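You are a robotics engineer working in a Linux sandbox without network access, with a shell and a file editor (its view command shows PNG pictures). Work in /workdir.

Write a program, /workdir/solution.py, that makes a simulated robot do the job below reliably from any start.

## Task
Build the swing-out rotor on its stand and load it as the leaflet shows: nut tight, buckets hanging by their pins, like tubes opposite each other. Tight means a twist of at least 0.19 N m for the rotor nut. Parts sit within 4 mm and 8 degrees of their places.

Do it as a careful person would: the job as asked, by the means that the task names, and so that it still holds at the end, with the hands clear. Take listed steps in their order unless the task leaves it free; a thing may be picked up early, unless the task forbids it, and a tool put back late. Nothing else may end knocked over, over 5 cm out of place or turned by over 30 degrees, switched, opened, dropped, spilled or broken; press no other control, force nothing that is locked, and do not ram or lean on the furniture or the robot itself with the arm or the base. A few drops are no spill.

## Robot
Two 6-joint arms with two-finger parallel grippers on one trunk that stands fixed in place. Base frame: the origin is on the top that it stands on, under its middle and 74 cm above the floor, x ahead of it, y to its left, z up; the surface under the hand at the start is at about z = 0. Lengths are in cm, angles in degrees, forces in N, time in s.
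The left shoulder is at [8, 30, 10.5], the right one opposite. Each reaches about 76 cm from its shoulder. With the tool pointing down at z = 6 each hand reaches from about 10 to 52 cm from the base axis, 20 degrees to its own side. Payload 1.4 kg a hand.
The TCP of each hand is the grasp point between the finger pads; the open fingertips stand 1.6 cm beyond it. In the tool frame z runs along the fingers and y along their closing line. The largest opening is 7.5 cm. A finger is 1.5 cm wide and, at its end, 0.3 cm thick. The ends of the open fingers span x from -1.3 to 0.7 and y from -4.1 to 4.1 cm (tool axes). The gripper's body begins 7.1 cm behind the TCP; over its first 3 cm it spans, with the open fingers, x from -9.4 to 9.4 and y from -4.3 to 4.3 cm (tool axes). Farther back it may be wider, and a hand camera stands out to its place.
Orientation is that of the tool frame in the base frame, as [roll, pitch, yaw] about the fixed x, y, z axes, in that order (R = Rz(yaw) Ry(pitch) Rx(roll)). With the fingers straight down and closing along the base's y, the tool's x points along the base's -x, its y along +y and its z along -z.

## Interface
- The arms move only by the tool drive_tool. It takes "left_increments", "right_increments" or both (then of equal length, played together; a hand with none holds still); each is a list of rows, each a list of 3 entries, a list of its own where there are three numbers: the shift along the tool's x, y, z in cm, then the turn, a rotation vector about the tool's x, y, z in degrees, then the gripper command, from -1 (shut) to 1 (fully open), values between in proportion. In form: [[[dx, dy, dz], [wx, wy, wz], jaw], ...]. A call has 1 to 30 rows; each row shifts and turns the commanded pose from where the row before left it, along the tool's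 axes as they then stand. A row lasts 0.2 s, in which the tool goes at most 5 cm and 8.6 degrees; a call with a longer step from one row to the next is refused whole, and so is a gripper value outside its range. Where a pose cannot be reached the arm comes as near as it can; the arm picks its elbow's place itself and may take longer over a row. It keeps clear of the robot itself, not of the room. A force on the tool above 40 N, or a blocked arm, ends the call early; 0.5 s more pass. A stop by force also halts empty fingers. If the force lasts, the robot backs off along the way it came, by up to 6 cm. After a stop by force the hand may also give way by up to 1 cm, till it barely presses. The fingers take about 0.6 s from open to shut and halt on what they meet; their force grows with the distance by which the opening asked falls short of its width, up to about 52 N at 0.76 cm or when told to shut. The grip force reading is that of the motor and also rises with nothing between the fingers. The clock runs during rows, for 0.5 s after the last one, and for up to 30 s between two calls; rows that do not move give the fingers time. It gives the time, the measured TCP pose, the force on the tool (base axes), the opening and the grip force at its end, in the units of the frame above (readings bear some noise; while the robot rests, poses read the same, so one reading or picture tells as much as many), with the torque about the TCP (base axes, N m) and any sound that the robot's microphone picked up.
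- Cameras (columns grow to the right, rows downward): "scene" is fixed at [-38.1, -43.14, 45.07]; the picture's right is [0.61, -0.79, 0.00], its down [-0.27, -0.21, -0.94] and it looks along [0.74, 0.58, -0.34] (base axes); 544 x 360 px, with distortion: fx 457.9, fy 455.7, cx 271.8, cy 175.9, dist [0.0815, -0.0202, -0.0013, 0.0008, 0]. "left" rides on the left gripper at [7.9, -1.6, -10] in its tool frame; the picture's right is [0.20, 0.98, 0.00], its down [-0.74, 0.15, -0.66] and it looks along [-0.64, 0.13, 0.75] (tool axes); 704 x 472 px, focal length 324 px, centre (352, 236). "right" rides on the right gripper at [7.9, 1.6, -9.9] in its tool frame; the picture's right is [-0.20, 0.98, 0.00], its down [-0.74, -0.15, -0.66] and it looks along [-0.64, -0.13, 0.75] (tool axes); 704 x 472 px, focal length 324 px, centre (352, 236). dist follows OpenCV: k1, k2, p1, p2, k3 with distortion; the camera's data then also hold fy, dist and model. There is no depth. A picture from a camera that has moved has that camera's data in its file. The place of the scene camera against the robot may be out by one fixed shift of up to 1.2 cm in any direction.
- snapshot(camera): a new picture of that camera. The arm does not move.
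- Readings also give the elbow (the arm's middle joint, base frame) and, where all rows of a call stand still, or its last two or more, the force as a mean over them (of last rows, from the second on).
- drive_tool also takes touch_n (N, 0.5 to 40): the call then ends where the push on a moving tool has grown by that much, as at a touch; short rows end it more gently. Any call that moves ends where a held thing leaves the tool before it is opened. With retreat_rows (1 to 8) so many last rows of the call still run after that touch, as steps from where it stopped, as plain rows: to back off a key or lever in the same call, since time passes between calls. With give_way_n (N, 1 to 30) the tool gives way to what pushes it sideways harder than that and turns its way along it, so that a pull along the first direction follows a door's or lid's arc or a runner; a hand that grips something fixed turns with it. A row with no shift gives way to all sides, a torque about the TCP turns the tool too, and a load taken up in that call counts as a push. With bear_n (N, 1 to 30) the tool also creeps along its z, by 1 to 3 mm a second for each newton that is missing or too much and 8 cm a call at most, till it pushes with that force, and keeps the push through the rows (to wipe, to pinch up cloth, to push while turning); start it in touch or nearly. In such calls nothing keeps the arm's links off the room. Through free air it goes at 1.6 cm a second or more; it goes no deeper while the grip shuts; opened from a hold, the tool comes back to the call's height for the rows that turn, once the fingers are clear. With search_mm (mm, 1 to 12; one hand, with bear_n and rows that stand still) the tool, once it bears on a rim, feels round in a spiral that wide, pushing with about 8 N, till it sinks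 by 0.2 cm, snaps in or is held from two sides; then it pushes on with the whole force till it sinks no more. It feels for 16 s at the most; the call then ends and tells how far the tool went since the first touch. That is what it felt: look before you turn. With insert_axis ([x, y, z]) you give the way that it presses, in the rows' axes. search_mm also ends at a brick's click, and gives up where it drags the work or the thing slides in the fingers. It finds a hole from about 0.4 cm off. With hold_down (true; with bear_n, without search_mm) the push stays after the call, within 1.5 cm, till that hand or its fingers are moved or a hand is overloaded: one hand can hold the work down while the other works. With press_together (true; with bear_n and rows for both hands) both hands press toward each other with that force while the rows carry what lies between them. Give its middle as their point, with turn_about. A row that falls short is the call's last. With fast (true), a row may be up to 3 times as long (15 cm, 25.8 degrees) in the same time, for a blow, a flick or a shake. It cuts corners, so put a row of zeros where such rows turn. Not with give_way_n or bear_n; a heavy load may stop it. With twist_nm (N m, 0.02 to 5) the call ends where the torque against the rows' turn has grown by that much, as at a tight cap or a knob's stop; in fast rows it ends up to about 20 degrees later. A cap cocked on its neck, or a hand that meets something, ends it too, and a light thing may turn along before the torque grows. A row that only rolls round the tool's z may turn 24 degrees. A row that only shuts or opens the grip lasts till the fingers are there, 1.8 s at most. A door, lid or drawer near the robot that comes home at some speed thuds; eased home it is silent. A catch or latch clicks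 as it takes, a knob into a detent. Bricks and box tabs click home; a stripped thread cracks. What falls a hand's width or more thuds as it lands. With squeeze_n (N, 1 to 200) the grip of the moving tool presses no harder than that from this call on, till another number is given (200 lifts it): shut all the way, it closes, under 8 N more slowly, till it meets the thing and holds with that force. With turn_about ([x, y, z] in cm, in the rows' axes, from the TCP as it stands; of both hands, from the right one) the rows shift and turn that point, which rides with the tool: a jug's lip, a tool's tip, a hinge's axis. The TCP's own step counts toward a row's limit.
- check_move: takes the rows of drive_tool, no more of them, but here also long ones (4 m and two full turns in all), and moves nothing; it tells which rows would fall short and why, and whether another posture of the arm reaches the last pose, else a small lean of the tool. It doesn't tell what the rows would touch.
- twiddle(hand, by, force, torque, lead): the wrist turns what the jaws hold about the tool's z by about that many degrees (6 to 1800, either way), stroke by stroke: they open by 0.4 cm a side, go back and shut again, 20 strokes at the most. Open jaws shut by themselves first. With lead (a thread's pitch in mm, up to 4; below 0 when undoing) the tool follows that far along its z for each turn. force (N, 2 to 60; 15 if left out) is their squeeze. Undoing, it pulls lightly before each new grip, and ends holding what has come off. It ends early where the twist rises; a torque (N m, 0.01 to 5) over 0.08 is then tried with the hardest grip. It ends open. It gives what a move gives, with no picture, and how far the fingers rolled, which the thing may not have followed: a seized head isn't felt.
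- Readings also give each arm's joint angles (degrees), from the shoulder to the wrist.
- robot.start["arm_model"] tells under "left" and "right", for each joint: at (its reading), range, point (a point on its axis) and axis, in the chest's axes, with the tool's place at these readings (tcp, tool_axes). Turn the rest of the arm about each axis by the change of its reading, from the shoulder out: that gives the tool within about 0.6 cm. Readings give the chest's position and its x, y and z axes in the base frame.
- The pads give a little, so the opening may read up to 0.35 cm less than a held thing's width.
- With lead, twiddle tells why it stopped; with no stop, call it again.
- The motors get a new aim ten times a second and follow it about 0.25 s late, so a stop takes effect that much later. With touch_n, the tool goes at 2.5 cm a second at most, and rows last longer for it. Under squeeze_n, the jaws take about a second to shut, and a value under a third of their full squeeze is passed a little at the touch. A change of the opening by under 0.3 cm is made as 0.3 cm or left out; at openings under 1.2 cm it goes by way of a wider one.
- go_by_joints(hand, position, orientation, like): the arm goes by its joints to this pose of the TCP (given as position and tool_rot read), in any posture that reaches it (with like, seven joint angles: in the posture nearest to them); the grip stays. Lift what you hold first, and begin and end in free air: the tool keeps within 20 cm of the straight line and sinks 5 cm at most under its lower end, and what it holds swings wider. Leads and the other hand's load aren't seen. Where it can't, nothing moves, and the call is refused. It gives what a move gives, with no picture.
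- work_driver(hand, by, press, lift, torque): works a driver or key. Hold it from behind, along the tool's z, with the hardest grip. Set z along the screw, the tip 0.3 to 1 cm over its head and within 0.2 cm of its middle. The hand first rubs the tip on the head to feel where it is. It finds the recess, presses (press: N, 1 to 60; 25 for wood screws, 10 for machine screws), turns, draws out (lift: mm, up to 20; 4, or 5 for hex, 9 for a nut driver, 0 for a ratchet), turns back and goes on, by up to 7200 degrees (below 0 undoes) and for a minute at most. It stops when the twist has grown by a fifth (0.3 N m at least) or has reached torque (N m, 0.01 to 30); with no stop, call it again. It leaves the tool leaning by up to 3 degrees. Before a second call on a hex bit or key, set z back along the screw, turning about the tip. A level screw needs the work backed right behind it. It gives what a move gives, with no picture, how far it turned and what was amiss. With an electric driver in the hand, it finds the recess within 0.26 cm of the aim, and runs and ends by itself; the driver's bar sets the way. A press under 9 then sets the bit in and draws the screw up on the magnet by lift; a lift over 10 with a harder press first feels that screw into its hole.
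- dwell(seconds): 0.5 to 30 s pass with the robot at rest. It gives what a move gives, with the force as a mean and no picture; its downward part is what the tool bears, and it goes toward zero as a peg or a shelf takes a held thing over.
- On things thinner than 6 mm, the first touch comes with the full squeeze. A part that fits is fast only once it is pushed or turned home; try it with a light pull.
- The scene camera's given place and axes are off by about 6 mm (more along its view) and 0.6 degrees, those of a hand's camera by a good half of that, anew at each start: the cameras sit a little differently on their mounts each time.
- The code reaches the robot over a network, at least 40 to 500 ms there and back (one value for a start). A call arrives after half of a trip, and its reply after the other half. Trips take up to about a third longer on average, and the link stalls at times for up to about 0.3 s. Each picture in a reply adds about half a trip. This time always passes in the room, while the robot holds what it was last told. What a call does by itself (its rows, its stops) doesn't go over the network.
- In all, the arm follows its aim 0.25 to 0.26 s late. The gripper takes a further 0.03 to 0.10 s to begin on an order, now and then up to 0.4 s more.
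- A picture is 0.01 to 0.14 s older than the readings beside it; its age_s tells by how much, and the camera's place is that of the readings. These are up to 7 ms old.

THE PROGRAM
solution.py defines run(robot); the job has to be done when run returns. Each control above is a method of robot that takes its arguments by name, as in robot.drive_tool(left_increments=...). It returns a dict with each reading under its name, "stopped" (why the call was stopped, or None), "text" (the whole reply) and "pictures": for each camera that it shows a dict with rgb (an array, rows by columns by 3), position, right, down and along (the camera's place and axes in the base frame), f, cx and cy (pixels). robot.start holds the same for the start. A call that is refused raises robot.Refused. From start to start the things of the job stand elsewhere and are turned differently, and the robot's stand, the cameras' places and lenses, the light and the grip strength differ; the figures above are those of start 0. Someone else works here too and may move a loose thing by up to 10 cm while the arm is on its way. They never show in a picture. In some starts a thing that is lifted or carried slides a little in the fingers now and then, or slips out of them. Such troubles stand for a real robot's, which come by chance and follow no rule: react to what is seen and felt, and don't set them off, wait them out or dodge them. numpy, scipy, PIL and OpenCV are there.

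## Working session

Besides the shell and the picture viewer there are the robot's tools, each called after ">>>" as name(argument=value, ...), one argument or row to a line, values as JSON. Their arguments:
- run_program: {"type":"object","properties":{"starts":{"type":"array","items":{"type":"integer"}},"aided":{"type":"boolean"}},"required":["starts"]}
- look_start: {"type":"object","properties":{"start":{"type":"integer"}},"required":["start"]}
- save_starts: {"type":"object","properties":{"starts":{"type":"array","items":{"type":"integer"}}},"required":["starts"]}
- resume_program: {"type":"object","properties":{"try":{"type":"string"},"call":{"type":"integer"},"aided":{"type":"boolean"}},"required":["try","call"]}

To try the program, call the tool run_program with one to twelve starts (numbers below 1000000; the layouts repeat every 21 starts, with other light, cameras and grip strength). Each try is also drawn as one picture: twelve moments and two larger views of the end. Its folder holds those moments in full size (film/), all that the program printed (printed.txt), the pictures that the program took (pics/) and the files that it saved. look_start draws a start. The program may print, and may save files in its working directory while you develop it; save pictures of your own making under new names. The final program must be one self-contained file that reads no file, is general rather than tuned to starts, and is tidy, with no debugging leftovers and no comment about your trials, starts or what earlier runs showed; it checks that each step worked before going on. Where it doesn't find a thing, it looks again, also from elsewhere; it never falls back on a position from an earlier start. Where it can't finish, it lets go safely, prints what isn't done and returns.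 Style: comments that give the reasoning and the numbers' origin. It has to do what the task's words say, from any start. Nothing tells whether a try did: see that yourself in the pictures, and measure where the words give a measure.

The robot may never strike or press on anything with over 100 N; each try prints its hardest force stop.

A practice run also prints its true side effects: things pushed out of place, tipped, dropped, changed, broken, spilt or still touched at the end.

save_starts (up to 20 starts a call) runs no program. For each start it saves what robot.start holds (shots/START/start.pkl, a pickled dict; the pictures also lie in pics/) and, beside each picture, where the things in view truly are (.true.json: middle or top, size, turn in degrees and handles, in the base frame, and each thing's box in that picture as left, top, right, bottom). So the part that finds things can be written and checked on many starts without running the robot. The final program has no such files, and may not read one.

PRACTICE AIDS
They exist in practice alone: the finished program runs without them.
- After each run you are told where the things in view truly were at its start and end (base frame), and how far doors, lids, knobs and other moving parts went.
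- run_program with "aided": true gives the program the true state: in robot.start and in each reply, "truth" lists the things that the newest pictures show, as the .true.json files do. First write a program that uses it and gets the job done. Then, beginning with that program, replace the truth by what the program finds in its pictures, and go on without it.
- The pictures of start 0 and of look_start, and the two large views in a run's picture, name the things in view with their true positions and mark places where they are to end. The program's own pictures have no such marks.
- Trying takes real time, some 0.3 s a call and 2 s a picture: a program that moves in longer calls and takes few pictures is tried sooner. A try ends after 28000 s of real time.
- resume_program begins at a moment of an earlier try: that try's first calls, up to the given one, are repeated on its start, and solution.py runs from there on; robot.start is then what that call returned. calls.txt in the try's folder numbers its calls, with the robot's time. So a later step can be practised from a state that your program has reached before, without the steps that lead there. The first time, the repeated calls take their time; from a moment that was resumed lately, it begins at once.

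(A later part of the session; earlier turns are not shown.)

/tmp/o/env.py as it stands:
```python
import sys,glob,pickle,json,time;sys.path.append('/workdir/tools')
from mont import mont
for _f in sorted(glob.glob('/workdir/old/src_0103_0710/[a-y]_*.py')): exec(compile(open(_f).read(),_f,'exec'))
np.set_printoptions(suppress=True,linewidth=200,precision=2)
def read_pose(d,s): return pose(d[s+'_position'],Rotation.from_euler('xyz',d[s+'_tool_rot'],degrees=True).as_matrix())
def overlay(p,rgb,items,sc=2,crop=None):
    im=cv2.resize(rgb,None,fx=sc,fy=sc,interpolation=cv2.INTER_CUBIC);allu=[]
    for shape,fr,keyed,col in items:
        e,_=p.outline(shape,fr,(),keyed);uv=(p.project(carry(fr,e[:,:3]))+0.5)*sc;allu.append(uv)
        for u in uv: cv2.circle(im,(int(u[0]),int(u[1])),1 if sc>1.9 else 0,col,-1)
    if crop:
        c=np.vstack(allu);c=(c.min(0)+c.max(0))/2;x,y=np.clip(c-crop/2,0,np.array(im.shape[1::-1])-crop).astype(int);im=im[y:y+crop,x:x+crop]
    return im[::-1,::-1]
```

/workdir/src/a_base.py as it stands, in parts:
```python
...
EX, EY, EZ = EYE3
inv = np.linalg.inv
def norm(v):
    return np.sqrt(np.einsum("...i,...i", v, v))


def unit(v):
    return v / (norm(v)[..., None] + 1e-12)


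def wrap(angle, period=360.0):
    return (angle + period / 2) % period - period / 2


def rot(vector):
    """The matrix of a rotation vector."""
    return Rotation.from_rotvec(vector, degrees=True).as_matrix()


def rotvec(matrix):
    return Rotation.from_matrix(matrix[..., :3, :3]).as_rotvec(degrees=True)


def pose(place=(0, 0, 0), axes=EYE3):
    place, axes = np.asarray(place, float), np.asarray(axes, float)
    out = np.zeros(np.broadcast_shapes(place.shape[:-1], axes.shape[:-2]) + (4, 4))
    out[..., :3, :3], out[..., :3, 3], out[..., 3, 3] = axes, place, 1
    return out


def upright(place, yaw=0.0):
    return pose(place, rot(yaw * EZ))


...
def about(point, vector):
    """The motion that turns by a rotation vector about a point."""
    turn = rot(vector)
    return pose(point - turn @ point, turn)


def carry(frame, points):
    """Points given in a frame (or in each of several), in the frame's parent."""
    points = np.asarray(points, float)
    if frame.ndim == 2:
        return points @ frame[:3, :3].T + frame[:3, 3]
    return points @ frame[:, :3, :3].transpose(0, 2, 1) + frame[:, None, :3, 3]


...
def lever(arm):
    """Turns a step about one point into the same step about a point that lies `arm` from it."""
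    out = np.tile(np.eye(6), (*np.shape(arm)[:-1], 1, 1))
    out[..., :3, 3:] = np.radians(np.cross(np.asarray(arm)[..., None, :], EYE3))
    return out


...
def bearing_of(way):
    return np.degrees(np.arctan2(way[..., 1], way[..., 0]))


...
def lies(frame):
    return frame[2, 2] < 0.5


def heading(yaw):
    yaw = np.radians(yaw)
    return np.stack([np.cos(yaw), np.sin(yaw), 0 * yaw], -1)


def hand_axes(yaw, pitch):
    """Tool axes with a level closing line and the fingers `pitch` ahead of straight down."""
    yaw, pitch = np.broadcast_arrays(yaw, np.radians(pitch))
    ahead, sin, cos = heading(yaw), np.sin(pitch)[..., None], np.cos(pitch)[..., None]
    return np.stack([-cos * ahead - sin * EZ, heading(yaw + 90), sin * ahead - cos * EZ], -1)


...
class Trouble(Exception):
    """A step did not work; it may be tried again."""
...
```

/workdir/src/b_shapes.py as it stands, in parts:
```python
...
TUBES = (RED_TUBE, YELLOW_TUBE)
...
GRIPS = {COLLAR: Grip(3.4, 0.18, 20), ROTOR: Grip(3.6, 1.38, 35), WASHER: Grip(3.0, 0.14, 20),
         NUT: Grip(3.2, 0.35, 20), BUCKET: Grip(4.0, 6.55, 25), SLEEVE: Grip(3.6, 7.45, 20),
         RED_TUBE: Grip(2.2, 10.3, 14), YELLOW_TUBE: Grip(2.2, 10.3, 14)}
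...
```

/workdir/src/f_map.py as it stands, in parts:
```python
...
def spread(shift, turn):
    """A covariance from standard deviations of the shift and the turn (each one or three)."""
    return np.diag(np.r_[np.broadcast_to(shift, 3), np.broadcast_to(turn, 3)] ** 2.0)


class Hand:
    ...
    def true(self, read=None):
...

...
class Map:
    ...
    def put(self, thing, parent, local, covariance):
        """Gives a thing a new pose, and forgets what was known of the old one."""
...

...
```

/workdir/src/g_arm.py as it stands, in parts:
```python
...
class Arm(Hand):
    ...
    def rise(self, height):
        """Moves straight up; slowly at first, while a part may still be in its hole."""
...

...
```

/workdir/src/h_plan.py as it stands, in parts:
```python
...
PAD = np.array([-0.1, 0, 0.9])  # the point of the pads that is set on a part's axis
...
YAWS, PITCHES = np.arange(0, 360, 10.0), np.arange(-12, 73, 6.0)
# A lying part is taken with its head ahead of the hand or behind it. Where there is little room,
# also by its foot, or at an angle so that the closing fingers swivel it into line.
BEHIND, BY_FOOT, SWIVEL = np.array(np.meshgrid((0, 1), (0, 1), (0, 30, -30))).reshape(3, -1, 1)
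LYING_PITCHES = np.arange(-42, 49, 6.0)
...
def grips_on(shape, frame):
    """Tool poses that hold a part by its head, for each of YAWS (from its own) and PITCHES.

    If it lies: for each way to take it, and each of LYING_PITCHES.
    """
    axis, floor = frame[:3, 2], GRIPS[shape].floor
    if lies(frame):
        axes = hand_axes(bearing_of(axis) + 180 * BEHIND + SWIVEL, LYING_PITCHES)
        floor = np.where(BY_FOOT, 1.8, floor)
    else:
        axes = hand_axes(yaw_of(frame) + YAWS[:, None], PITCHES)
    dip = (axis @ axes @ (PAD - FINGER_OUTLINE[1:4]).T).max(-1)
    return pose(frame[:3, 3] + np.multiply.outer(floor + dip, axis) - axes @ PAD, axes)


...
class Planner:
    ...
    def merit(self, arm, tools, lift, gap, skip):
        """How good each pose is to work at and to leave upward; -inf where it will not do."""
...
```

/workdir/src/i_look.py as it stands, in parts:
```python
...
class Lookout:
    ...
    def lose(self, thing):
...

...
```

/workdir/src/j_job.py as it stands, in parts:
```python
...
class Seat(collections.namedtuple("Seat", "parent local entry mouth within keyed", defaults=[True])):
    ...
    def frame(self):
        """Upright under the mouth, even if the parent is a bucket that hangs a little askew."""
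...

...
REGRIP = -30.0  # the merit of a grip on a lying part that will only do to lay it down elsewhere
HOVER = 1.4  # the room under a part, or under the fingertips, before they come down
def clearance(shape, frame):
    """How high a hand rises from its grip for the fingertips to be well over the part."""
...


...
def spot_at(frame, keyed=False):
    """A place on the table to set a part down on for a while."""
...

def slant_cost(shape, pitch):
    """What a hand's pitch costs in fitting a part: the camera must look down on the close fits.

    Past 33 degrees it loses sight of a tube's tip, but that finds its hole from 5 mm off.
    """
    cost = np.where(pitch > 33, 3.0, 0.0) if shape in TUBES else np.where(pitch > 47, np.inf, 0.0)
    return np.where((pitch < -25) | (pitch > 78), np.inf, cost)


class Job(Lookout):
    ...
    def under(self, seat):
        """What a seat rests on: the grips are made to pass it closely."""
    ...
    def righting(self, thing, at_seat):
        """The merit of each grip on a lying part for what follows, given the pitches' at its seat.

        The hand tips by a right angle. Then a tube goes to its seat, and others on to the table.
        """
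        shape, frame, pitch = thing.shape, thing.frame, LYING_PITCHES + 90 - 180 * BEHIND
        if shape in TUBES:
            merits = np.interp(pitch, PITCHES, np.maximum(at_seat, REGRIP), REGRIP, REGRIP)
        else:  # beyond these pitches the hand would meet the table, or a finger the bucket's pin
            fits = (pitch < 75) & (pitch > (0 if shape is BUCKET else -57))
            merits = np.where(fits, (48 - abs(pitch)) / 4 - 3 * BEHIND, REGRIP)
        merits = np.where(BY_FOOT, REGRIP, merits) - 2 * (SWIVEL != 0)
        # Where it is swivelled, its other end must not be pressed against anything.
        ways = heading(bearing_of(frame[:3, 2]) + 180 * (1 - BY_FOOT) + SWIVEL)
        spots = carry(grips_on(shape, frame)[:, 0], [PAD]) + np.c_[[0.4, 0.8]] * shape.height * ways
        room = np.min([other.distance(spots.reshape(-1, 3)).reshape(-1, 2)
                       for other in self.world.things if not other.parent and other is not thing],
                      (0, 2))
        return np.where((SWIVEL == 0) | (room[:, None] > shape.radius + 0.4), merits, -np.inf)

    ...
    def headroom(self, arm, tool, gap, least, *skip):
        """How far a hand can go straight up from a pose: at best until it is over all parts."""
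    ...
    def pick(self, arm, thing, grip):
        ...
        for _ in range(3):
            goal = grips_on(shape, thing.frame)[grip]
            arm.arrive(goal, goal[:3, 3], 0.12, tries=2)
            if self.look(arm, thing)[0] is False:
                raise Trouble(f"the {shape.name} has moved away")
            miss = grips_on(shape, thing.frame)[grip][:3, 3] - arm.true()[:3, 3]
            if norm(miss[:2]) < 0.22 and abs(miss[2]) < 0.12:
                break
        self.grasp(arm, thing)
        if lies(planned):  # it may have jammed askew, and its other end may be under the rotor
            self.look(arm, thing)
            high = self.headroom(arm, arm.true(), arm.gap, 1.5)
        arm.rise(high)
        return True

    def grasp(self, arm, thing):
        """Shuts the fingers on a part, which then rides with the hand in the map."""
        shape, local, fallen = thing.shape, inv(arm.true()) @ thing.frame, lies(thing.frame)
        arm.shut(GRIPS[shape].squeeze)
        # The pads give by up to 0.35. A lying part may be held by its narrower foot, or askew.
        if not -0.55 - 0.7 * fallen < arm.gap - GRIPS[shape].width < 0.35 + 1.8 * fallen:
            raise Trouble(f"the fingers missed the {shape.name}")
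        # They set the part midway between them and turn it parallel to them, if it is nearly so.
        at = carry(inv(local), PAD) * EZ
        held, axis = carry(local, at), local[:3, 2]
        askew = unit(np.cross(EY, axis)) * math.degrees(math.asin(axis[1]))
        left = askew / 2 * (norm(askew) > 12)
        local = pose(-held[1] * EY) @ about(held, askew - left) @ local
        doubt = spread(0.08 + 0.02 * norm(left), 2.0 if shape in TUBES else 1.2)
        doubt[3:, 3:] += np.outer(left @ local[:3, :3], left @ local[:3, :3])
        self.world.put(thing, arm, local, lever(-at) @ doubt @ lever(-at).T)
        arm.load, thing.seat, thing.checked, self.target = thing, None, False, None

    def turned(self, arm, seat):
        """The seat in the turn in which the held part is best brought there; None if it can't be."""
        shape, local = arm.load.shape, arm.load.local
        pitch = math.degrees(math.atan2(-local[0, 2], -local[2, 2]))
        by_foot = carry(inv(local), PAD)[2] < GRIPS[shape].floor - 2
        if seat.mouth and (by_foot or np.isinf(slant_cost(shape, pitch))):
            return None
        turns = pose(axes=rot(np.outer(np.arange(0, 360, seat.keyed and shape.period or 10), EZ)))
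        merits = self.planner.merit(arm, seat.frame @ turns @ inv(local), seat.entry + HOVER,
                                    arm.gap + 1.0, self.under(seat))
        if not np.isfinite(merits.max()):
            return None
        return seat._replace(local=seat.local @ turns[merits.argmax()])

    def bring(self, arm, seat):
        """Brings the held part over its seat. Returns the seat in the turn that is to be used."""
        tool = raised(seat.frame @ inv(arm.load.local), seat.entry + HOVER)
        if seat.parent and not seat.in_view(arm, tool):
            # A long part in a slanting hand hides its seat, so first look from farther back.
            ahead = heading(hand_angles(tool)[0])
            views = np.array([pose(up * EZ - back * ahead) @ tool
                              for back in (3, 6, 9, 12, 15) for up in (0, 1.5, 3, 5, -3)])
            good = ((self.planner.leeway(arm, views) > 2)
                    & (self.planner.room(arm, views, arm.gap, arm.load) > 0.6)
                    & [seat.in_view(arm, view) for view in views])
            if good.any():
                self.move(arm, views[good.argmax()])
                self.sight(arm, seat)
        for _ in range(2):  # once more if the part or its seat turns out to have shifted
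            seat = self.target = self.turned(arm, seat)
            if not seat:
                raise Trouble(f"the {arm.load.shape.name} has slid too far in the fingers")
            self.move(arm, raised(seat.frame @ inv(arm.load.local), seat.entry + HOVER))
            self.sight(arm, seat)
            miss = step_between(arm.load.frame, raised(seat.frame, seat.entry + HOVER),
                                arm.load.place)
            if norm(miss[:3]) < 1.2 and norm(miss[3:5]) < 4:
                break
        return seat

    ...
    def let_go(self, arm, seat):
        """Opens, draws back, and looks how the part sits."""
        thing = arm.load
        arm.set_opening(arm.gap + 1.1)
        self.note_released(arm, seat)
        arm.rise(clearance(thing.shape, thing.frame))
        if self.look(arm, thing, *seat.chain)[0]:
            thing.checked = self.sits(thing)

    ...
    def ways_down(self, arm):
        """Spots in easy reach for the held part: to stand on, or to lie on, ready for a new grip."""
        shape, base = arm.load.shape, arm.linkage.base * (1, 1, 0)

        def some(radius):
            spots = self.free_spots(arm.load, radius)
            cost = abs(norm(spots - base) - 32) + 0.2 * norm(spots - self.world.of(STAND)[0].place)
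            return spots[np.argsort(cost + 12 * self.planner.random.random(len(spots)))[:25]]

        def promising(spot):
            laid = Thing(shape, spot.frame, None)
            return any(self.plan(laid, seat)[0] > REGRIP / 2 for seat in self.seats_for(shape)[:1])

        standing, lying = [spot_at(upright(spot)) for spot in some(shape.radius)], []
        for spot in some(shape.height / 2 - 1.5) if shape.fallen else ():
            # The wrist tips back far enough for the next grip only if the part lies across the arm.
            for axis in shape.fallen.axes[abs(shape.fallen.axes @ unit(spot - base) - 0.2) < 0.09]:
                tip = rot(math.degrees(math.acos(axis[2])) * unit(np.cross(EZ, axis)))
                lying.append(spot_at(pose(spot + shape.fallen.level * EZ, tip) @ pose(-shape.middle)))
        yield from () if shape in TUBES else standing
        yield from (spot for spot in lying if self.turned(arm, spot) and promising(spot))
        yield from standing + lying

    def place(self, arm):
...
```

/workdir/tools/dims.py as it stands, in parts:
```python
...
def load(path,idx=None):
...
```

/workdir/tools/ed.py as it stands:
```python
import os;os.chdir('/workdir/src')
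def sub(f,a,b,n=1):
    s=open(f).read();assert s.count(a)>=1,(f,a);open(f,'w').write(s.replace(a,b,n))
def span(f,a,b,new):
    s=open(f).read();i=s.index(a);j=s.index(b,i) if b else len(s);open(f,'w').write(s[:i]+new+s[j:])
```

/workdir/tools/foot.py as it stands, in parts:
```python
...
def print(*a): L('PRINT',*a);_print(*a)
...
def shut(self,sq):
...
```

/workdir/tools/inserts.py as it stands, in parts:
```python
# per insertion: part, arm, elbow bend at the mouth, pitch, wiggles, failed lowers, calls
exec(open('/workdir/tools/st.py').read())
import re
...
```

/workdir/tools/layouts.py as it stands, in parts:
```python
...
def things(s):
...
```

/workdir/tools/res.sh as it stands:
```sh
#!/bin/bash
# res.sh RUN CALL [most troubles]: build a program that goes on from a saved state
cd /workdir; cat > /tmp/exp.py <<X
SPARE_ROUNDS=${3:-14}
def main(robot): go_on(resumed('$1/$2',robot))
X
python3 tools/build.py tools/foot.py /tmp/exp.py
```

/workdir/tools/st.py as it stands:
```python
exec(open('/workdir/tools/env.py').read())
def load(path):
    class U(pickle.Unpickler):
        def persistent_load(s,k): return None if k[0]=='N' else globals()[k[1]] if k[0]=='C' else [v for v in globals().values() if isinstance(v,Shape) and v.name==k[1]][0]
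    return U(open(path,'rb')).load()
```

View /workdir/pics/show.png

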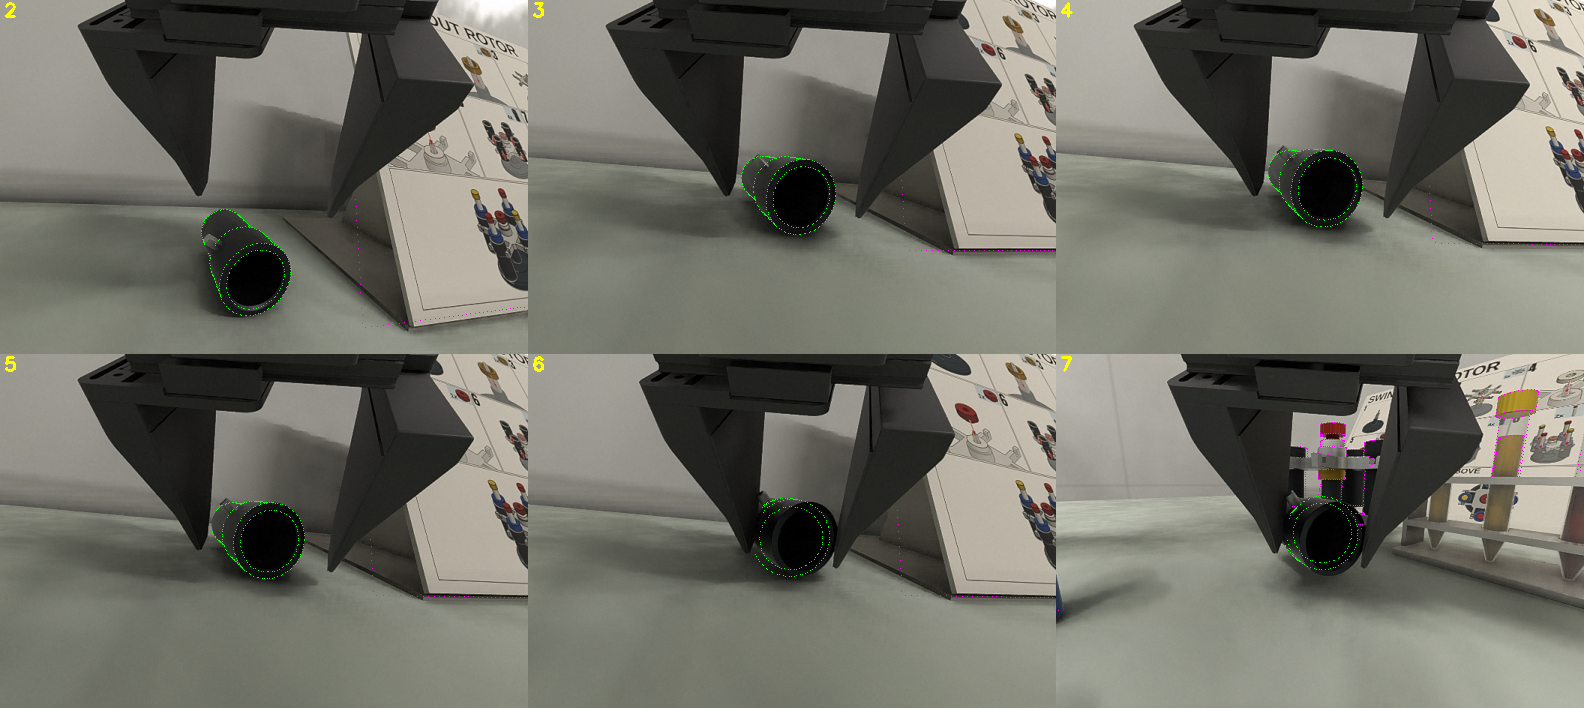

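```bash
cd /workdir && cat > /tmp/e.py <<'E'
exec(open('/workdir/tools/ed.py').read())
span('j_job.py','''        self.grasp(arm, thing)
        if lies''','''    def bring(self''','''        self.grasp(arm, thing)
        # A lying part may have its other end under the rotor.
        arm.rise(self.headroom(arm, arm.true(), arm.gap, 1.5) if lies(planned) else high)
        return True

    def grasp(self, arm, thing):
        """Shuts the fingers on a part, which then rides with the hand in the map."""
        shape, local = thing.shape, inv(arm.true()) @ thing.frame
        arm.shut(GRIPS[shape].squeeze)
        # The pads give by up to 0.35. A lying part may be held by its narrower foot, or askew.
        excess = arm.gap - GRIPS[shape].width + 0.6 * by_foot(shape, local)
        if not -0.55 - 0.7 * lies(thing.frame) < excess < 0.35 + 1.8 * lies(thing.frame):
            raise Trouble(f"the fingers missed the {shape.name}")
        # They set the part midway between them, and parallel to them unless it jams.
        at = carry(inv(local), PAD) * EZ
        held, axis = carry(local, at), local[:3, 2]
        askew = math.degrees(math.asin(axis[1]))
        jam = np.clip(excess / 0.7, 0, 1) * (abs(askew) > 12)
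        straighten = about(held, unit(np.cross(EY, axis)) * askew * (1 - jam))
        doubt = spread(0.08, 2.0 if shape in TUBES else 1.2) + jam * spread(0.2, 4)
        self.world.put(thing, arm, pose(-held[1] * EY) @ straighten @ local,
                       lever(-at) @ doubt @ lever(-at).T)
        arm.load, thing.seat, thing.checked, self.target = thing, None, False, None

    def turned(self, arm, seat):
        """The seat in the turn in which the held part is best brought there; None if it can't be."""
        shape, local = arm.load.shape, arm.load.local
        if seat.mouth and (by_foot(shape, local) or np.isinf(slant_cost(shape, slant_of(local)))):
            return None
        turns = pose(axes=rot(np.outer(np.arange(0, 360, seat.keyed and shape.period or 10), EZ)))
        merits = self.planner.merit(arm, seat.frame @ turns @ inv(local), seat.entry + HOVER,
                                    arm.gap + 1.0, self.under(seat))
        if not np.isfinite(merits.max()):
            return None
        return seat._replace(local=seat.local @ turns[merits.argmax()])

''')
sub('j_job.py','''def slant_cost(shape, pitch):''','''def by_foot(shape, local):
    """Whether a part with this pose in the tool frame is held far below its head."""
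    return carry(inv(local), PAD)[2] < GRIPS[shape].floor - 2


def slant_of(local):
    """The pitch at which a hand holds a part upright, given the part's pose in the tool frame."""
    return math.degrees(math.atan2(-local[0, 2], -local[2, 2]))


def slant_cost(shape, pitch):''')
sub('j_job.py','''        merits = np.where(BY_FOOT, REGRIP, merits) - 2 * (SWIVEL != 0)
        # Where it is swivelled, its''','''        merits = np.where(SWIVEL, REGRIP - 2, np.where(BY_FOOT, REGRIP, merits))
        # If it is swivelled, its''')
span('j_job.py','''        standing, lying = [spot_at(upright(spot))''','''        yield from () if''','''        standing, lying = [spot_at(upright(spot)) for spot in some(shape.radius)], []
        # It is laid down as flat as the hand can tip it.
        pitch = np.clip(wrap(slant_of(arm.load.local) + 90, 180), LYING_PITCHES[0], -LYING_PITCHES[0])
        turns = hand_axes(YAWS, pitch) @ arm.load.local[:3, :3]
        middle = (shape.radius + abs(turns[0, 2, 2]) * shape.height / 2) * EZ
        for spot in some(shape.height / 2 - 1.5) if shape.fallen else ():
            # The wrist tips back far enough for the next grip only if the part lies across the arm.
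            across = abs(heading(bearing_of(turns[:, :, 2])) @ unit(spot - base) - 0.2) < 0.09
            lying += [spot_at(pose(spot + middle, turn) @ pose(-shape.middle)) for turn in turns[across]]
''')
sub('j_job.py','''        arm.rise(clearance(thing.shape, thing.frame))
        if self.look''','''        if lies(seat.local):  # it settles and may roll, so it is found anew
            self.lose(thing)
        arm.rise(clearance(thing.shape, thing.frame))
        if self.look''')
sub('h_plan.py','''# also by its foot, or at an angle so that the closing fingers swivel it into line.''','''# also by its foot, or at an angle, in which the closing fingers either clamp or swivel it.''')
sub('h_plan.py','''np.where(BY_FOOT, 1.8, floor)''','''np.where(BY_FOOT, 1.8, floor - 0.7 * (SWIVEL != 0))  # so that both fingers meet it''')
E
python3 /tmp/e.py; bash tools/res.sh 035_start114 540 3; cat tools/drops.py tools/dropall.sh
```

```text
2608 lines
# dry runs with a part dropped somewhere on its way: drops.py SEED layouts...
import sys,os,copy
os.environ['OMP_NUM_THREADS']=os.environ['OPENBLAS_NUM_THREADS']='1'
exec(open('/workdir/tools/sim.py').read().split("if __name__")[0])
SH=[v for v in globals().values() if isinstance(v,Shape)]
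class P(pickle.Pickler):
    def persistent_id(s,o): return o.name if isinstance(o,Shape) else 'R' if isinstance(o,R) else None
class U(pickle.Unpickler):
    def persistent_load(s,k): return R() if k=='R' else [v for v in SH if v.name==k][0]
def cases(s,rng):
    import io
    J=make(s);found=[];_f=Arm.follow
    def follow(arm,tools,opening=None):
        t=arm.load
        if t and len(tools)>3 and rng.random()<0.5:
            for _ in range(30):
                k=min(int(len(tools)*max(rng.uniform(-0.3,1),0)),len(tools)-1);sh=t.shape
                mid=carry(tools[k]@t.local,sh.middle)*(1,1,0)+rng.normal(0,2.5,3)*(1,1,0)
                if sh in (BUCKET,SLEEVE,*TUBES):
                    ax=sh.fallen.axes[rng.integers(36)];fr=pose(mid+3*ax*(1,1,0)+sh.fallen.level*EZ,rot(math.degrees(math.acos(ax[2]))*unit(np.cross(EZ,ax))))@pose(-sh.middle)
                    fr=fr@upright((0,0,0),math.degrees(math.atan2(ax[1],ax[0]))+rng.uniform(-30,30))
                else: fr=upright(mid,rng.uniform(0,360))
                pts=carry(fr,np.outer((0.1,0.5,1,1.5,1.9),sh.middle))
                solids=[(o.shape,o.frame) for o in J.world.things if o is not t]+[(MAST,pose(MAST_PLACE))]+[(ARM_FOOT,pose(a.linkage.base*(1,1,0))) for a in J.arms]
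                if all(o.distance(carry(inv(f),pts)).min()>sh.radius*0.9 for o,f in solids):
                    b=io.BytesIO();P(b).dump((J,t,arm));found.append((s,b.getvalue(),fr));break
        _f(arm,tools,opening)
    Arm.follow=follow;J.work();Arm.follow=_f;return found
def setup(case):
    import io
    s,b,fr=case;J,t,arm=U(io.BytesIO(b)).load();arm.load=None;arm.w=0;arm.gap=0;J.world.things.remove(t)
    t=J.world.add(t.shape,fr,spread(.01,.1));t.turn_known=not lies(fr) or not t.shape.period;J.out=[];J.target=None;return J,t
if __name__=='__main__':
  if sys.argv[1]=='make':
    for s in map(int,sys.argv[2:]): pickle.dump(cases(s,np.random.default_rng(s)),open('/workdir/tools/tab/drops%d.pkl'%s,'wb'))
  else:
    tot=collections.Counter()
    for s in [a for a in sys.argv[1:] if a[0]!='-']:
      only=s.split('.')[1:];s=int(s.split('.')[0])
      for i,case in enumerate(pickle.load(open('/workdir/tools/tab/drops%d.pkl'%s,'rb'))):
        if only and str(i) not in only: continue
        J,t=setup(case);fr=t.frame;why='';t0=time.time()
        shapes=TUBES if t.shape in TUBES else [t.shape]
        for k in range(7):
            try:
                if k and why: J.recover()
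                h=[a for a in J.arms if a.load]
                if h: J.place(h[0])
                elif not any(J.transfer(t,seat) for seat in J.seats_for(t.shape)[:2]):
                    if J.lacking(shapes)>1 and k<4: J.fit_one(shapes)
                    else: why='unreached';break
            except Trouble as e: why=str(e)
            if t.seat: break
        tot[t.shape.name[-6:],bool(t.seat)]+=1
        tot["downs"," "]+=sum("*" in o for o in J.out)
        if not t.seat or V or sum("*" in o for o in J.out)>3:
            mid=carry(fr,t.shape.middle);near=min([(float(o.distance(mid[None])[0]),o.shape.name) for o in J.world.things if o is not t]+[(norm((mid-a.linkage.base)[:2])-5.6,'foot') for a in J.arms])
            print('%d.%d'%(s,i),t.shape.name,mid[:2].round(),'axis %.0f'%math.degrees(math.atan2(fr[1,2],fr[0,2])),'near %.1f %s'%near,why,' '.join(J.out),'%.0fs'%(time.time()-t0),flush=True)
    print(sorted(tot.items()))
cd /workdir; python3 tools/drops.py $(seq 0 2 19) > /tmp/a.txt 2>&1 & python3 tools/drops.py $(seq 1 2 19) > /tmp/b.txt 2>&1; wait; cat /tmp/a.txt /tmp/b.txt
```

```bash
cd /workdir && cat tools/sim.py | cut -c1-260
```

```text
# kinematic dry run of the whole job on a saved layout
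exec(open('/workdir/tools/env.py').read())
things=lambda s:json.load(open('/workdir/tools/lay.json'))[str(s)]
NAME={'rotor stand':STAND,'swing bucket':BUCKET,'tube sleeve':SLEEVE,'thick washer':WASHER,'rotor nut':NUT,'collar':COLLAR,'rotor':ROTOR,'red tube':RED_TUBE,'yellow tube':YELLOW_TUBE,'leaflet':LEAFLET}
V='-v' in sys.argv
class R:
    class Refused(Exception): pass
def play(self,aims,openings=None,**o):
    self.parked=False;self.aim=self.read=aims[-1]
    self.gap=self.opening if self.opening>0 else getattr(self,'w',0.0);self.reply={self.side+'_contact_force':[0,0,0],self.side+'_ft_torque':[0,0,0],'stopped':None}
Arm.play=play;Arm.reaches=lambda *a:True
Arm.arrive=lambda self,goal,*a,**k:self.play([goal])
class Dry(Job):
    def look(self,arm,*w):
        for t in w:
            if not t.turn_known and not lies(t.frame): t.turn_known=True
        return [True]*len(w)
    def search(self,*a): return True
    def pick(self,arm,thing,grip,*a):
        arm.w=GRIPS[thing.shape].width-0.1;self.pk=(thing.place.round().astype(int)[:2].tolist(),self.planner.posture(arm,grips_on(thing.shape,thing.frame)[grip]).round().astype(int)[[1,3,4]].tolist(),self.merits(arm,thing)[grip]);return Job.pick(self,arm,thin
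    def tighten(self):
        nut=self.world.of(NUT)[0];a,y,p,sw=self.stroke_for(nut);self.out.append('T%s%d/%d'%(a.side[0],PITCHES[p],sw));nut.local=pose(NUT_LEVEL*EZ);self.tight=True
    def let_go(self,arm,seat):
        t=arm.load;po=self.planner.posture(arm,arm.true()).round().astype(int)
        if V: print(' ',t.shape.name,arm.side[0],'from %s %s m%.1f'%self.pk,'->',seat.frame[:3,3].round(),po[[1,3,4]])
        self.out.append('%s%s%d%s'%(t.shape.name[0],arm.side[0].upper(),round(self.pk[1][2]),'' if seat.parent else '*'))
        L=arm.linkage;b=L.sign[2]*(L.solve(raised(arm.true(),seat.mouth)[None])[0][0,2]-L.zero[2])
        if b<45: self.out[-1]+='(b%d)'%b
        Job.let_go(self,arm,seat);arm.w=0
def make(s):
    r=R();r.start=pickle.load(open('/workdir/shots/%d/start.pkl'%s,'rb'));J=Dry(r);J.world=J.planner.world=Map(J.arms);J.out=[]
    for x in things(s):
        if x['name'] in NAME:
            sh=NAME[x['name']];t=J.world.add(sh,upright((*x['centre'][:2],TUBE_FOOT*(sh in TUBES)),x['yaw']),spread(.01,.1));t.turn_known=True
        if x['name']=='tube holder': J.world.add(RACK,upright((*x['centre'][:2],0),x['yaw']),spread(0,0))
    if not J.world.of(RACK): J.place_rack()
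    J.world.table=np.ones((len(TABLE_X),len(TABLE_Y)),np.float32);J.world.table[TABLE_X<-2]=-1
    d=pickle.load(open('/workdir/tools/tab/tab%d.pkl'%s,'rb'));k=list(d);J.world.table=d[k[0]];J.world.find_wall()
    for a in J.arms: a.aim=a.read=J.planner.tools_at(a,[mirrored(a,PARKED)])[0];a.gap=a.opening=0.;a.parked=True
    J.lack=[sh.name[:3] for sh in J.missing()]+['leaf']*(not J.world.of(LEAFLET));return J
if __name__=='__main__':
  for s in [int(a) for a in sys.argv[1:] if a[0]!='-']:
    J=make(s);t0=time.time()
    try:
        if hasattr(Job,'clear_ahead'): J.clear_ahead()
        J.work()
    except (Trouble,Stuck) as e: J.out.append('FAIL %s'%e)
    print(s,J.world.of(STAND)[0].place[:2].round(),J.lack,' '.join(J.out),'%.0fs'%(time.time()-t0),flush=True)
```

>>> resume_program(
  try="035_start114",
  call=540,
)

```text
start 114: the program ran to its end; ended at 1717 s after 357 calls; force stops 0; side effects: none; picture: runs/037_start114/film.png
truly, at the start (base frame, cm): rotor stand middle [39.9, 17.5, 6.3], turned -77.0 degrees; collar middle [22.6, 19.7, 0.6], turned 104.0 degrees; rotor middle [30.5, 35.0, 1.3], turned -90.0 degrees; thick washer middle [29.3, 5.5, 0.4], turned -5.0 degrees; swing bucket middle [12.3, 42.4, 4.0], turned 40.0 degrees; tube sleeve middle [10.4, 2.3, 4.3], turned 121.0 degrees; yellow tube middle [39.3, 4.0, 6.6], turned -96.0 degrees; tube sleeve middle [17.5, -23.3, 4.3], turned 54.0 degrees; red tube middle [37.9, -9.1, 6.6], turned -96.0 degrees; swing bucket middle [46.6, 43.1, 4.0], turned -81.0 degrees; tube sleeve middle [14.0, 12.6, 4.3], turned 169.0 degrees; yellow tube middle [38.8, -0.3, 6.6], turned -96.0 degrees; swing bucket middle [44.8, 31.3, 4.0], turned 2.0 degrees; tube sleeve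 middle [40.5, -20.3, 4.3], turned 80.0 degrees; red tube middle [38.4, -4.7, 6.6], turned -96.0 degrees; rotor nut middle [24.7, -10.6, 0.9], turned -55.0 degrees
truly, at the end (base frame, cm): rotor stand middle [39.9, 17.6, 6.3], turned -77.0 degrees; rotor middle [39.9, 17.6, 9.1], turned -80.0 degrees; thick washer middle [39.9, 17.6, 10.8], turned 41.0 degrees; swing bucket middle [46.2, 18.7, 6.7], turned 11.0 degrees; tube sleeve middle [41.0, 11.3, 7.8], turned 174.0 degrees; yellow tube middle [46.2, 18.9, 10.1], turned -39.0 degrees; swing bucket middle [41.1, 11.3, 6.7], turned -79.0 degrees; tube sleeve middle [38.8, 23.8, 7.8], turned 167.0 degrees; red tube middle [38.8, 23.8, 10.1], turned -62.0 degrees; swing bucket middle [33.6, 16.3, 6.7], turned -169.0 degrees; tube sleeve middle [46.2, 18.8, 7.8], turned -168.0 degrees; yellow tube middle [33.5, 16.3, 10.1], turned -74.0 degrees; swing bucket middle [38.9, 23.8, 6.7], turned -80.0 degrees; tube sleeve middle [33.6, 16.3, 7.8], turned -177.0 degrees; red tube middle [41.0, 11.3, 10.1], turned -78.0 degrees; rotor nut middle [39.9, 17.6, 12.1], turned -8.0 degrees
the bucket has slipped out of the fingers
```

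```bash
cd /workdir && grep -v -e "state saved" -e arrive runs/037_start114/dev.txt | head -64 | cut -c1-170
```

```text
 542   look#0 l   +bucket[66.2 44.   1.8]
 542  search (bucket) -> True 
 542  plan bucket[66.2 44.   1.8] seat(rotor [33.9 16.2  2.9]) -> (-32.30,L,(3,15),seat(rotor [33.9 16.2  2.9])) 
 544   look#1 l T buc q0.85 s0.68 x11 | *buc q0.88 s0.67 x2
 546   look#2 l T buc q0.78 s1.00 x1
 550   look#3 l T buc q0.75 s1.00 x2 | *buc q0.81 s1.00 x1
 553   look#4 l T buc q0.72 s1.00 x1 | *buc q0.80 s1.00 x1
 554   shut gap 3.95
 555  pick L bucket[65.2 43.5  8.2] (3,15) -> True gap 3.93 posture [ 15.  53.   9. -13.  45.]
 557     look#5 l T buc q0.68 s0.72 x5 | *buc q0.77 s0.80 x5 | buc q0.77 s0.72 x3
 557    sight ->  rel [-0.32  1.12  1.33] tilt 7.4 twist -17.8 F [1.3, 0.8, 1.2]
 559     look#6 l T buc q0.79 s0.71 x1
 559    sight ->  rel [-0.41  0.11  0.7 ] tilt 1.4 twist -0.2 F [-0.3, -0.8, -0.1]
 559   bring -> seat(table [36. 36.  0.]) posture [ 12.  30.   9.  85. -45.]
 561    look#7 l T buc q0.78 s0.71 x1
 561   sight ->  rel [-0.15  0.35  0.62] tilt 0.6 twist 0.1 F [0.6, 1.2, 2.7]
 562  insert -> seat(table [36. 36.  0.]) 
 565   look#8 l T buc q0.71 s0.93 x15
 565  let_go L seat(table [36. 36.  0.]) ->  
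 565  search (bucket) -> True 
 565  plan bucket[36.3 35.8  0. ] seat(rotor [33.9 16.2  2.9]) -> (5.75,L,(16,4),seat(rotor [33.9 16.2  2.9])) 
 567   look#9 l T buc q0.85 s1.00 x6
 571   look#10 l T buc q0.87 s0.99 x10
 572   shut gap 3.89
 573   STOP stopped in row 6 (left hand): the held thing left the tool; the commanded pose is now the measured one [0.05, 0.05, 0.1] [1.4, -1.0, -0.5] gap 1.01 []
 573  pick L bucket[36.1 35.8  3.4] (16,4) !! the bucket has slipped out of the fingers
 573  PRINT the bucket has slipped out of the fingers
 575  recover ->  
 577   look#11 l   +bucket[36.3 35.8 -0. ]
 577  search (bucket) -> True 
 577  plan bucket[36.3 35.8 -0. ] seat(rotor [33.9 16.2  2.9]) -> (5.95,L,(34,4),seat(rotor [33.9 16.2  2.9])) 
 579   look#12 l T buc q0.85 s1.00 x3 | buc q0.82 s1.00 x1
 579  pick L bucket[36.2 35.8  0. ] (34,4) -> False gap 5.50 posture [11. 30. 11. -0. 11.]
 579  search (bucket) -> True 
 579  plan bucket[36.2 35.8  0. ] seat(rotor [33.9 16.2  2.9]) -> (5.79,L,(34,4),seat(rotor [33.9 16.2  2.9])) 
 581   look#13 l T buc q0.87 s1.00 x5
 585   look#14 l T buc q0.86 s0.98 x4
 586   shut gap 3.89
 587  pick L bucket[35.8 35.7  2.7] (34,4) -> True gap 3.89 posture [11. 30. 11. 29. 11.]
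 589     look#15 l TTT rot q0.90 s0.33 x7 | buc q0.67 s0.76 x9
 589    sight ->  rel [-0.3   0.42  7.73] tilt 0.4 twist -1.0 F [-0.2, -0.4, 0.1]
 589   bring -> seat(rotor [33.9 16.2  2.8]) posture [-26.  31.  18.  20.  12.]
 594    look#16 l TTT rot q0.93 s0.34 x11 | buc q0.63 s0.76 x8 | *buc q0.76 s0.76 x1
 594   sight ->  rel [-0.15  0.05  6.8 ] tilt 0.6 twist -0.2 F [1.9, -0.8, 1.3]
 596    look#17 l TTT rot q0.90 s0.34 x2 | buc q0.72 s0.76 x0
 596   sight ->  rel [-0.05  0.06  6.79] tilt 0.5 twist -0.2 F [1.4, -0.9, 0.2]
 599    look#18 l TTT rot q0.87 s0.33 x4 | buc q0.65 s0.76 x19 | *buc q0.76 s0.76 x2
 599   sight ->  rel [-0.07  0.07  1.24] tilt 0.9 twist 0.9 F [2.4, -0.7, 0.0]
 601    look#19 l TTT rot q0.85 s0.34 x28 | *rot q0.81 s0.34 x6 | buc q0.66 s0.76 x1 | *buc q0.77 s0.76 x0
 601   sight ->  rel [-0.03 -0.09  1.23] tilt 0.4 twist 0.7 F [2.4, -2.3, -0.1]
 603    look#20 l TTT rot q0.86 s0.32 x2 | buc q0.55 s0.76 x7 | *buc q0.75 s0.75 x0
 603   sight ->  rel [-0.08 -0.05  1.34] tilt 1.2 twist -0.4 F [1.4, -2.0, 0.3]
 608    look#21 l TTT rot q0.89 s0.32 x2 | buc q0.60 s0.75 x33 | *buc q0.79 s0.76 x0
 608   sight ->  rel [ 0.05 -0.    1.54] tilt 1.3 twist 0.1 F [0.2, -1.5, 0.6]
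 609   lower -> True rel [ 0.03 -0.02  0.29] tilt 1.4 twist 0.1 F [-0.1, -0.6, 0.6]
 610   lower -> True rel [0.05 0.01 0.1 ] tilt 1.4 twist 0.1 F [0.5, -1.2, 2.2]
 611   look#22 l TTT rot q0.89 s0.31 x3 | buc q0.78 s0.71 x3
 611  insert -> seat(rotor [33.9 16.2  2.9])  6.5s
 614   look#23 l TTT *G8 q0.78 s0.39 x0 | rot q0.85 s0.41 x1 | buc q0.73 s0.94 x10 | *buc q0.78 s0.94 x1
 614  let_go L seat(rotor [33.9 16.4  2.9]) ->  
 614  search (sleeve) -> True 
 614  plan sleeve[14.1 12.2  0. ] seat(bucket [46.5 18.8  3.6]) -> (4.76,L,(4,6),seat(bucket [46.5 18.8  3.6])) 
 616   look#24 l T sle q0.84 s1.00 x4
 620   look#25 l T sle q0.83 s1.00 x6
```

```bash
cd /workdir && sed -i 's/    def search(self,\*a): return True/    def search(self,*a): return True\n    def lose(self,t): pass/' tools/sim.py && time bash tools/dropall.sh
```

```text
0.5 yellow tube [46. 18.] axis 35 near 3.2 bucket unreached yL48 rR48 rL54 1s
0.6 red tube [37. 10.] axis -15 near 0.9 rotor unreached rR48 yL48 1s
2.7 sleeve [42.  6.] axis -25 near 2.9 rack unreached  0s
2.9 red tube [30. 25.] axis -145 near 2.4 rotor unreached yL30 0s
2.10 yellow tube [27.  7.] axis 125 near 2.3 rotor unreached  0s
4.1 bucket [41. 10.] axis 105 near 0.6 rotor unreached bL18 bL18 bL36 1s
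4.6 sleeve [30. -0.] axis 135 near 0.8 rotor unreached sR24 sR42 1s
4.9 yellow tube [45. 11.] axis -25 near 4.0 rotor unreached yL48 rR30(b43) rR48 2s
10.9 yellow tube [ 44. -13.] axis -115 near 1.9 rack unreached yR30 rR24 rR42 1s
12.7 red tube [19.  8.] axis 155 near 4.0 rotor no free way for the left arm  4s
18.2 nut [31.  9.] axis 0 near 1.6 sleeve unreached  0s
[(('bucket', False), 1), (('bucket', True), 24), (('collar', True), 4), (('d tube', False), 3), (('d tube', True), 12), (('downs', ' '), 81), (('nut', False), 1), (('nut', True), 6), (('rotor', True), 7), (('sleeve', False), 2), (('sleeve', True), 21), (('w tube', False), 4), (('w tube', True), 13), (('washer', True), 4)]
1.7 yellow tube [33. -0.] axis -165 near 0.4 rotor unreached yR30(b37) rR30 rR42(b43) 1s
1.8 red tube [32. 13.] axis -5 near 0.2 bucket unreached yR30(b39) 1s
5.2 sleeve [29.  5.] axis 145 near 3.6 rotor unreached sL18 sL24 sR36 2s
9.1 bucket [52. 17.] axis -75 near 3.5 leaflet unreached bL18 bL18 bL12 1s
9.3 yellow tube [45.  8.] axis -105 near 2.8 rotor unreached yL30(b44) rL30 rL36 2s
11.8 sleeve [30. 18.] axis -95 near 1.8 stand unreached sL36 sL24 sL24 2s
11.11 yellow tube [42.  9.] axis 35 near 0.0 bucket unreached yL36 rL36 rL36 1s
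15.5 bucket [32. 22.] axis -175 near 3.4 rotor unreached  0s
[(('bucket', False), 2), (('bucket', True), 23), (('collar', True), 3), (('d tube', False), 1), (('d tube', True), 13), (('downs', ' '), 78), (('nut', True), 6), (('rotor', True), 5), (('sleeve', False), 2), (('sleeve', True), 22), (('w tube', False), 3), (('w tube', True), 11), (('washer', True), 4)]
real	1m12.486s
user	2m6.749s
sys	0m0.892s
```

```bash
cd /workdir && for d in runs/02[6-9]* runs/03[0-2]* runs/03[4-9]*; do [ -f $d/dev.txt ] && grep -A1 "STOP.*held thing" $d/dev.txt | grep -v '^--' | paste - - | sed 's/(left hand).*gap/L gap/; s/(right hand).*gap/R gap/' | tr -s ' \t' ' ' | cut -c1-150 | sed "s/^/${d#runs/} /"; done; ls -d runs/02[6-9]* runs/03[0-2]* runs/03[4-5]* | wc -l
```

```text
030_start49  261 STOP stopped in row 21 L gap 0.0 261 search (collar) !! the left arm was stopped: stopped in row 21 (left hand): the held thing left the tool; th
030_start51  649 STOP stopped in row 6 R gap 2.63 649 pick R sleeve[ 40.5 -20.6 2.4] (8,9) !! the right arm was stopped: stopped in row 6 (right hand): the held t
031_start56  494 STOP stopped in row 6 L gap 1.94 [] 494 bring L seat(rotor [24.8 23.3 3. ]) !! the bucket has slipped out of the fingers
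032_start63  63 STOP stopped in row 9 L gap 0.0 [] 63 pick L collar[33.7 2.6 5.5] (2,3) !! the collar has slipped out of the fingers
034_start92  123 STOP stopped in row 6 R gap 0.0 [] 123 bring R seat(table [10. 10. 0.]) !! the washer has slipped out of the fingers
034_start97  614 STOP stopped in row 6 R gap 1.5 [] 614 pick R sleeve[ 34.3 -24.7 3. ] (1,2) !! the sleeve has slipped out of the fingers
034_start98 1152 STOP stopped in row 4 L gap 0.0 [] 1152 bring L seat(bucket [39. 23.4 3.6]) !! the sleeve has slipped out of the fingers
035_start111  399 STOP stopped in row 6 L gap 2.34 [] 399 pick L bucket[20.6 56. 3.3] (1,4) !! the left arm was stopped: stopped in row 6 (left hand): the held thi
035_start111  683 STOP stopped in row 5 L gap 2.05 [] 683 pick L sleeve[24.1 6.8 1.8] (33,5) !! the left arm was stopped: stopped in row 5 (left hand): the held th
035_start111  697 STOP stopped in row 5 L gap 2.05 [] 697 pick L sleeve[23.5 6.8 1.7] (23,5) !! the left arm was stopped: stopped in row 5 (left hand): the held th
035_start114  538 STOP stopped in row 9 L gap 0.0 [] 538 bring L seat(rotor [33.9 16.2 2.9]) !! the bucket has slipped out of the fingers
035_start115  471 STOP stopped in row 6 L gap 0.67 [] 471 bring L seat(rotor [26.7 -3. 2.7]) !! the bucket has slipped out of the fingers
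035_start121  582 STOP stopped in row 5 L gap 2.05 [] 582 pick L sleeve[48.9 3.5 3. ] (32,7) !! the left arm was stopped: stopped in row 5 (left hand): the held th
035_start98  468 STOP stopped in row 6 L gap 2.7 [] 468 pick L bucket[35.8 62. 4.2] (34,4) !! the left arm was stopped: stopped in row 6 (left hand): the held thi
037_start114  573 STOP stopped in row 6 L gap 1.01 [] 573 pick L bucket[36.1 35.8 3.4] (16,4) !! the bucket has slipped out of the fingers
54
```

```bash
cd /workdir && cat > /tmp/sl.py <<'E'
exec(open('/workdir/tools/st.py').read())
for r in sorted(glob.glob('/workdir/runs/03[2457]*')):
    out=[];n0=0
    for f in sorted(glob.glob(r+'/before*.pkl')):
        try: w,a,wanted,_=load(f);d=pickle.load(open(f.replace('before','look'),'rb'))
        except Exception: continue
        if not a.load: continue
        t=a.load;i=w.things.index(t)
        c=[x for x in d['things'] if x[0]==t.shape.name];fr=min(c,key=lambda x:norm(x[1][:3,3]-t.place))[1]
        new=inv(d['camera']@inv(d['mount']))@fr
        s=carry(inv(new),PAD)-carry(inv(t.local),PAD);n0+=1
        if norm(s)>0.25 or norm(rotvec(new@inv(t.local))[1:2])>4: out.append('%s#%s %.1f/%.1fmm %.0fd'%(t.shape.name[:3],f[-7:-4],10*s[2],10*norm(s[:2]),rotvec(new@inv(t.local))[1]))
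    if n0: print(r[-12:],n0,open(r+'/dev.txt').read().count('STOP stopped in row'),' | '.join(out))
E
python3 /tmp/sl.py
```

```text
/032_start61 82 0 sle#131 -3.4/3.3mm 1d | sle#141 0.6/0.9mm 7d
/032_start62 84 0 was#047 -4.3/6.5mm -11d | buc#087 -3.6/0.5mm -1d | buc#109 -2.1/2.0mm 0d | sle#147 -4.9/2.7mm 1d | sle#157 -5.0/2.9mm 0d | sle#160 0.0/0.2mm 8d | yel#194 -3.6/0.6mm -1d
/032_start63 85 1 was#061 3.9/2.8mm -3d | sle#143 -2.5/0.5mm 1d | sle#151 3.7/0.3mm 3d | red#199 -2.4/1.2mm -7d
/032_start64 90 0 was#048 -1.8/2.3mm 1d | red#184 -3.4/1.4mm 0d
/032_start65 79 0 was#049 -3.0/5.6mm -12d | sle#135 -1.9/2.0mm 0d | red#157 -1.9/3.3mm 0d | red#168 -2.7/4.5mm -3d | red#173 3.0/1.7mm 9d
/032_start67 82 0 buc#094 3.0/3.1mm 2d | buc#101 -3.3/0.4mm -0d | sle#157 -3.5/2.1mm 1d | red#178 -3.2/0.9mm 0d | red#189 0.9/6.7mm -2d
/032_start78 87 0 buc#096 -4.6/1.1mm -1d | buc#104 -3.7/0.3mm -1d | sle#140 -4.8/0.3mm 1d | sle#151 -1.8/2.0mm 3d | sle#156 0.7/0.7mm 8d
/032_start80 87 0 buc#114 -3.9/1.8mm -0d | sle#144 -1.4/1.3mm 4d | sle#150 1.9/1.2mm 10d | sle#152 -2.3/3.0mm -7d | sle#154 1.4/1.2mm 5d
/034_start89 92 0 buc#117 11.5/0.3mm 2d | yel#168 -2.5/0.5mm -0d | red#190 -1.6/0.4mm -6d | yel#209 -2.4/1.4mm 0d
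/034_start91 87 0 was#050 -1.7/2.8mm 1d | sle#128 -2.9/0.8mm 2d | red#186 -2.7/0.6mm 1d
/034_start92 80 1 buc#116 -4.6/1.2mm -1d | buc#125 -3.2/1.1mm -2d
/034_start97 97 1 rot#034 4.7/1.3mm -1d | buc#101 3.1/0.2mm -0d | sle#175 1.9/1.6mm 10d | sle#177 -2.1/3.3mm -6d | sle#180 1.2/3.3mm 6d | red#205 -4.1/1.2mm -5d
/034_start98 134 1 was#211 -1.2/2.9mm -11d | buc#246 -2.7/3.6mm 1d | sle#312 -3.5/1.7mm 2d
035_start108 75 0 red#155 1.9/0.1mm 4d | red#162 -4.7/0.9mm -0d
035_start111 81 3 nut#053 -1.9/2.0mm -1d | sle#138 -1.2/4.0mm 1d | sle#146 0.8/1.6mm 6d | yel#202 -3.2/0.6mm -2d
035_start114 37 1 
035_start115 83 1 red#206 2.8/2.6mm 8d
035_start116 81 0 buc#095 -4.4/1.0mm -0d | sle#155 -4.0/1.7mm 2d | red#197 2.8/1.6mm 8d
035_start117 73 0 buc#103 -3.9/2.5mm -0d | sle#110 -2.8/0.8mm 1d | sle#117 -3.9/0.2mm 1d | sle#133 -2.9/0.4mm 0d
035_start121 86 1 sle#139 -5.8/0.7mm 0d | sle#142 1.7/0.8mm 6d | sle#162 1.1/0.1mm 7d | yel#169 2.6/0.5mm 1d | red#186 2.4/1.9mm 7d | red#193 -2.3/1.1mm 2d | yel#206 -2.8/0.9mm -1d
/035_start98 92 1 buc#085 -0.7/3.8mm 1d | buc#111 -0.2/3.1mm 0d | buc#122 -4.3/0.9mm -1d | sle#184 -3.2/1.1mm 1d
037_start114 51 1 buc#005 -0.2/1.5mm -4d | sle#034 -2.6/0.3mm 1d | sle#036 2.5/2.1mm 4d | sle#058 -2.2/2.5mm 2d | yel#066 -3.6/0.2mm 0d
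```

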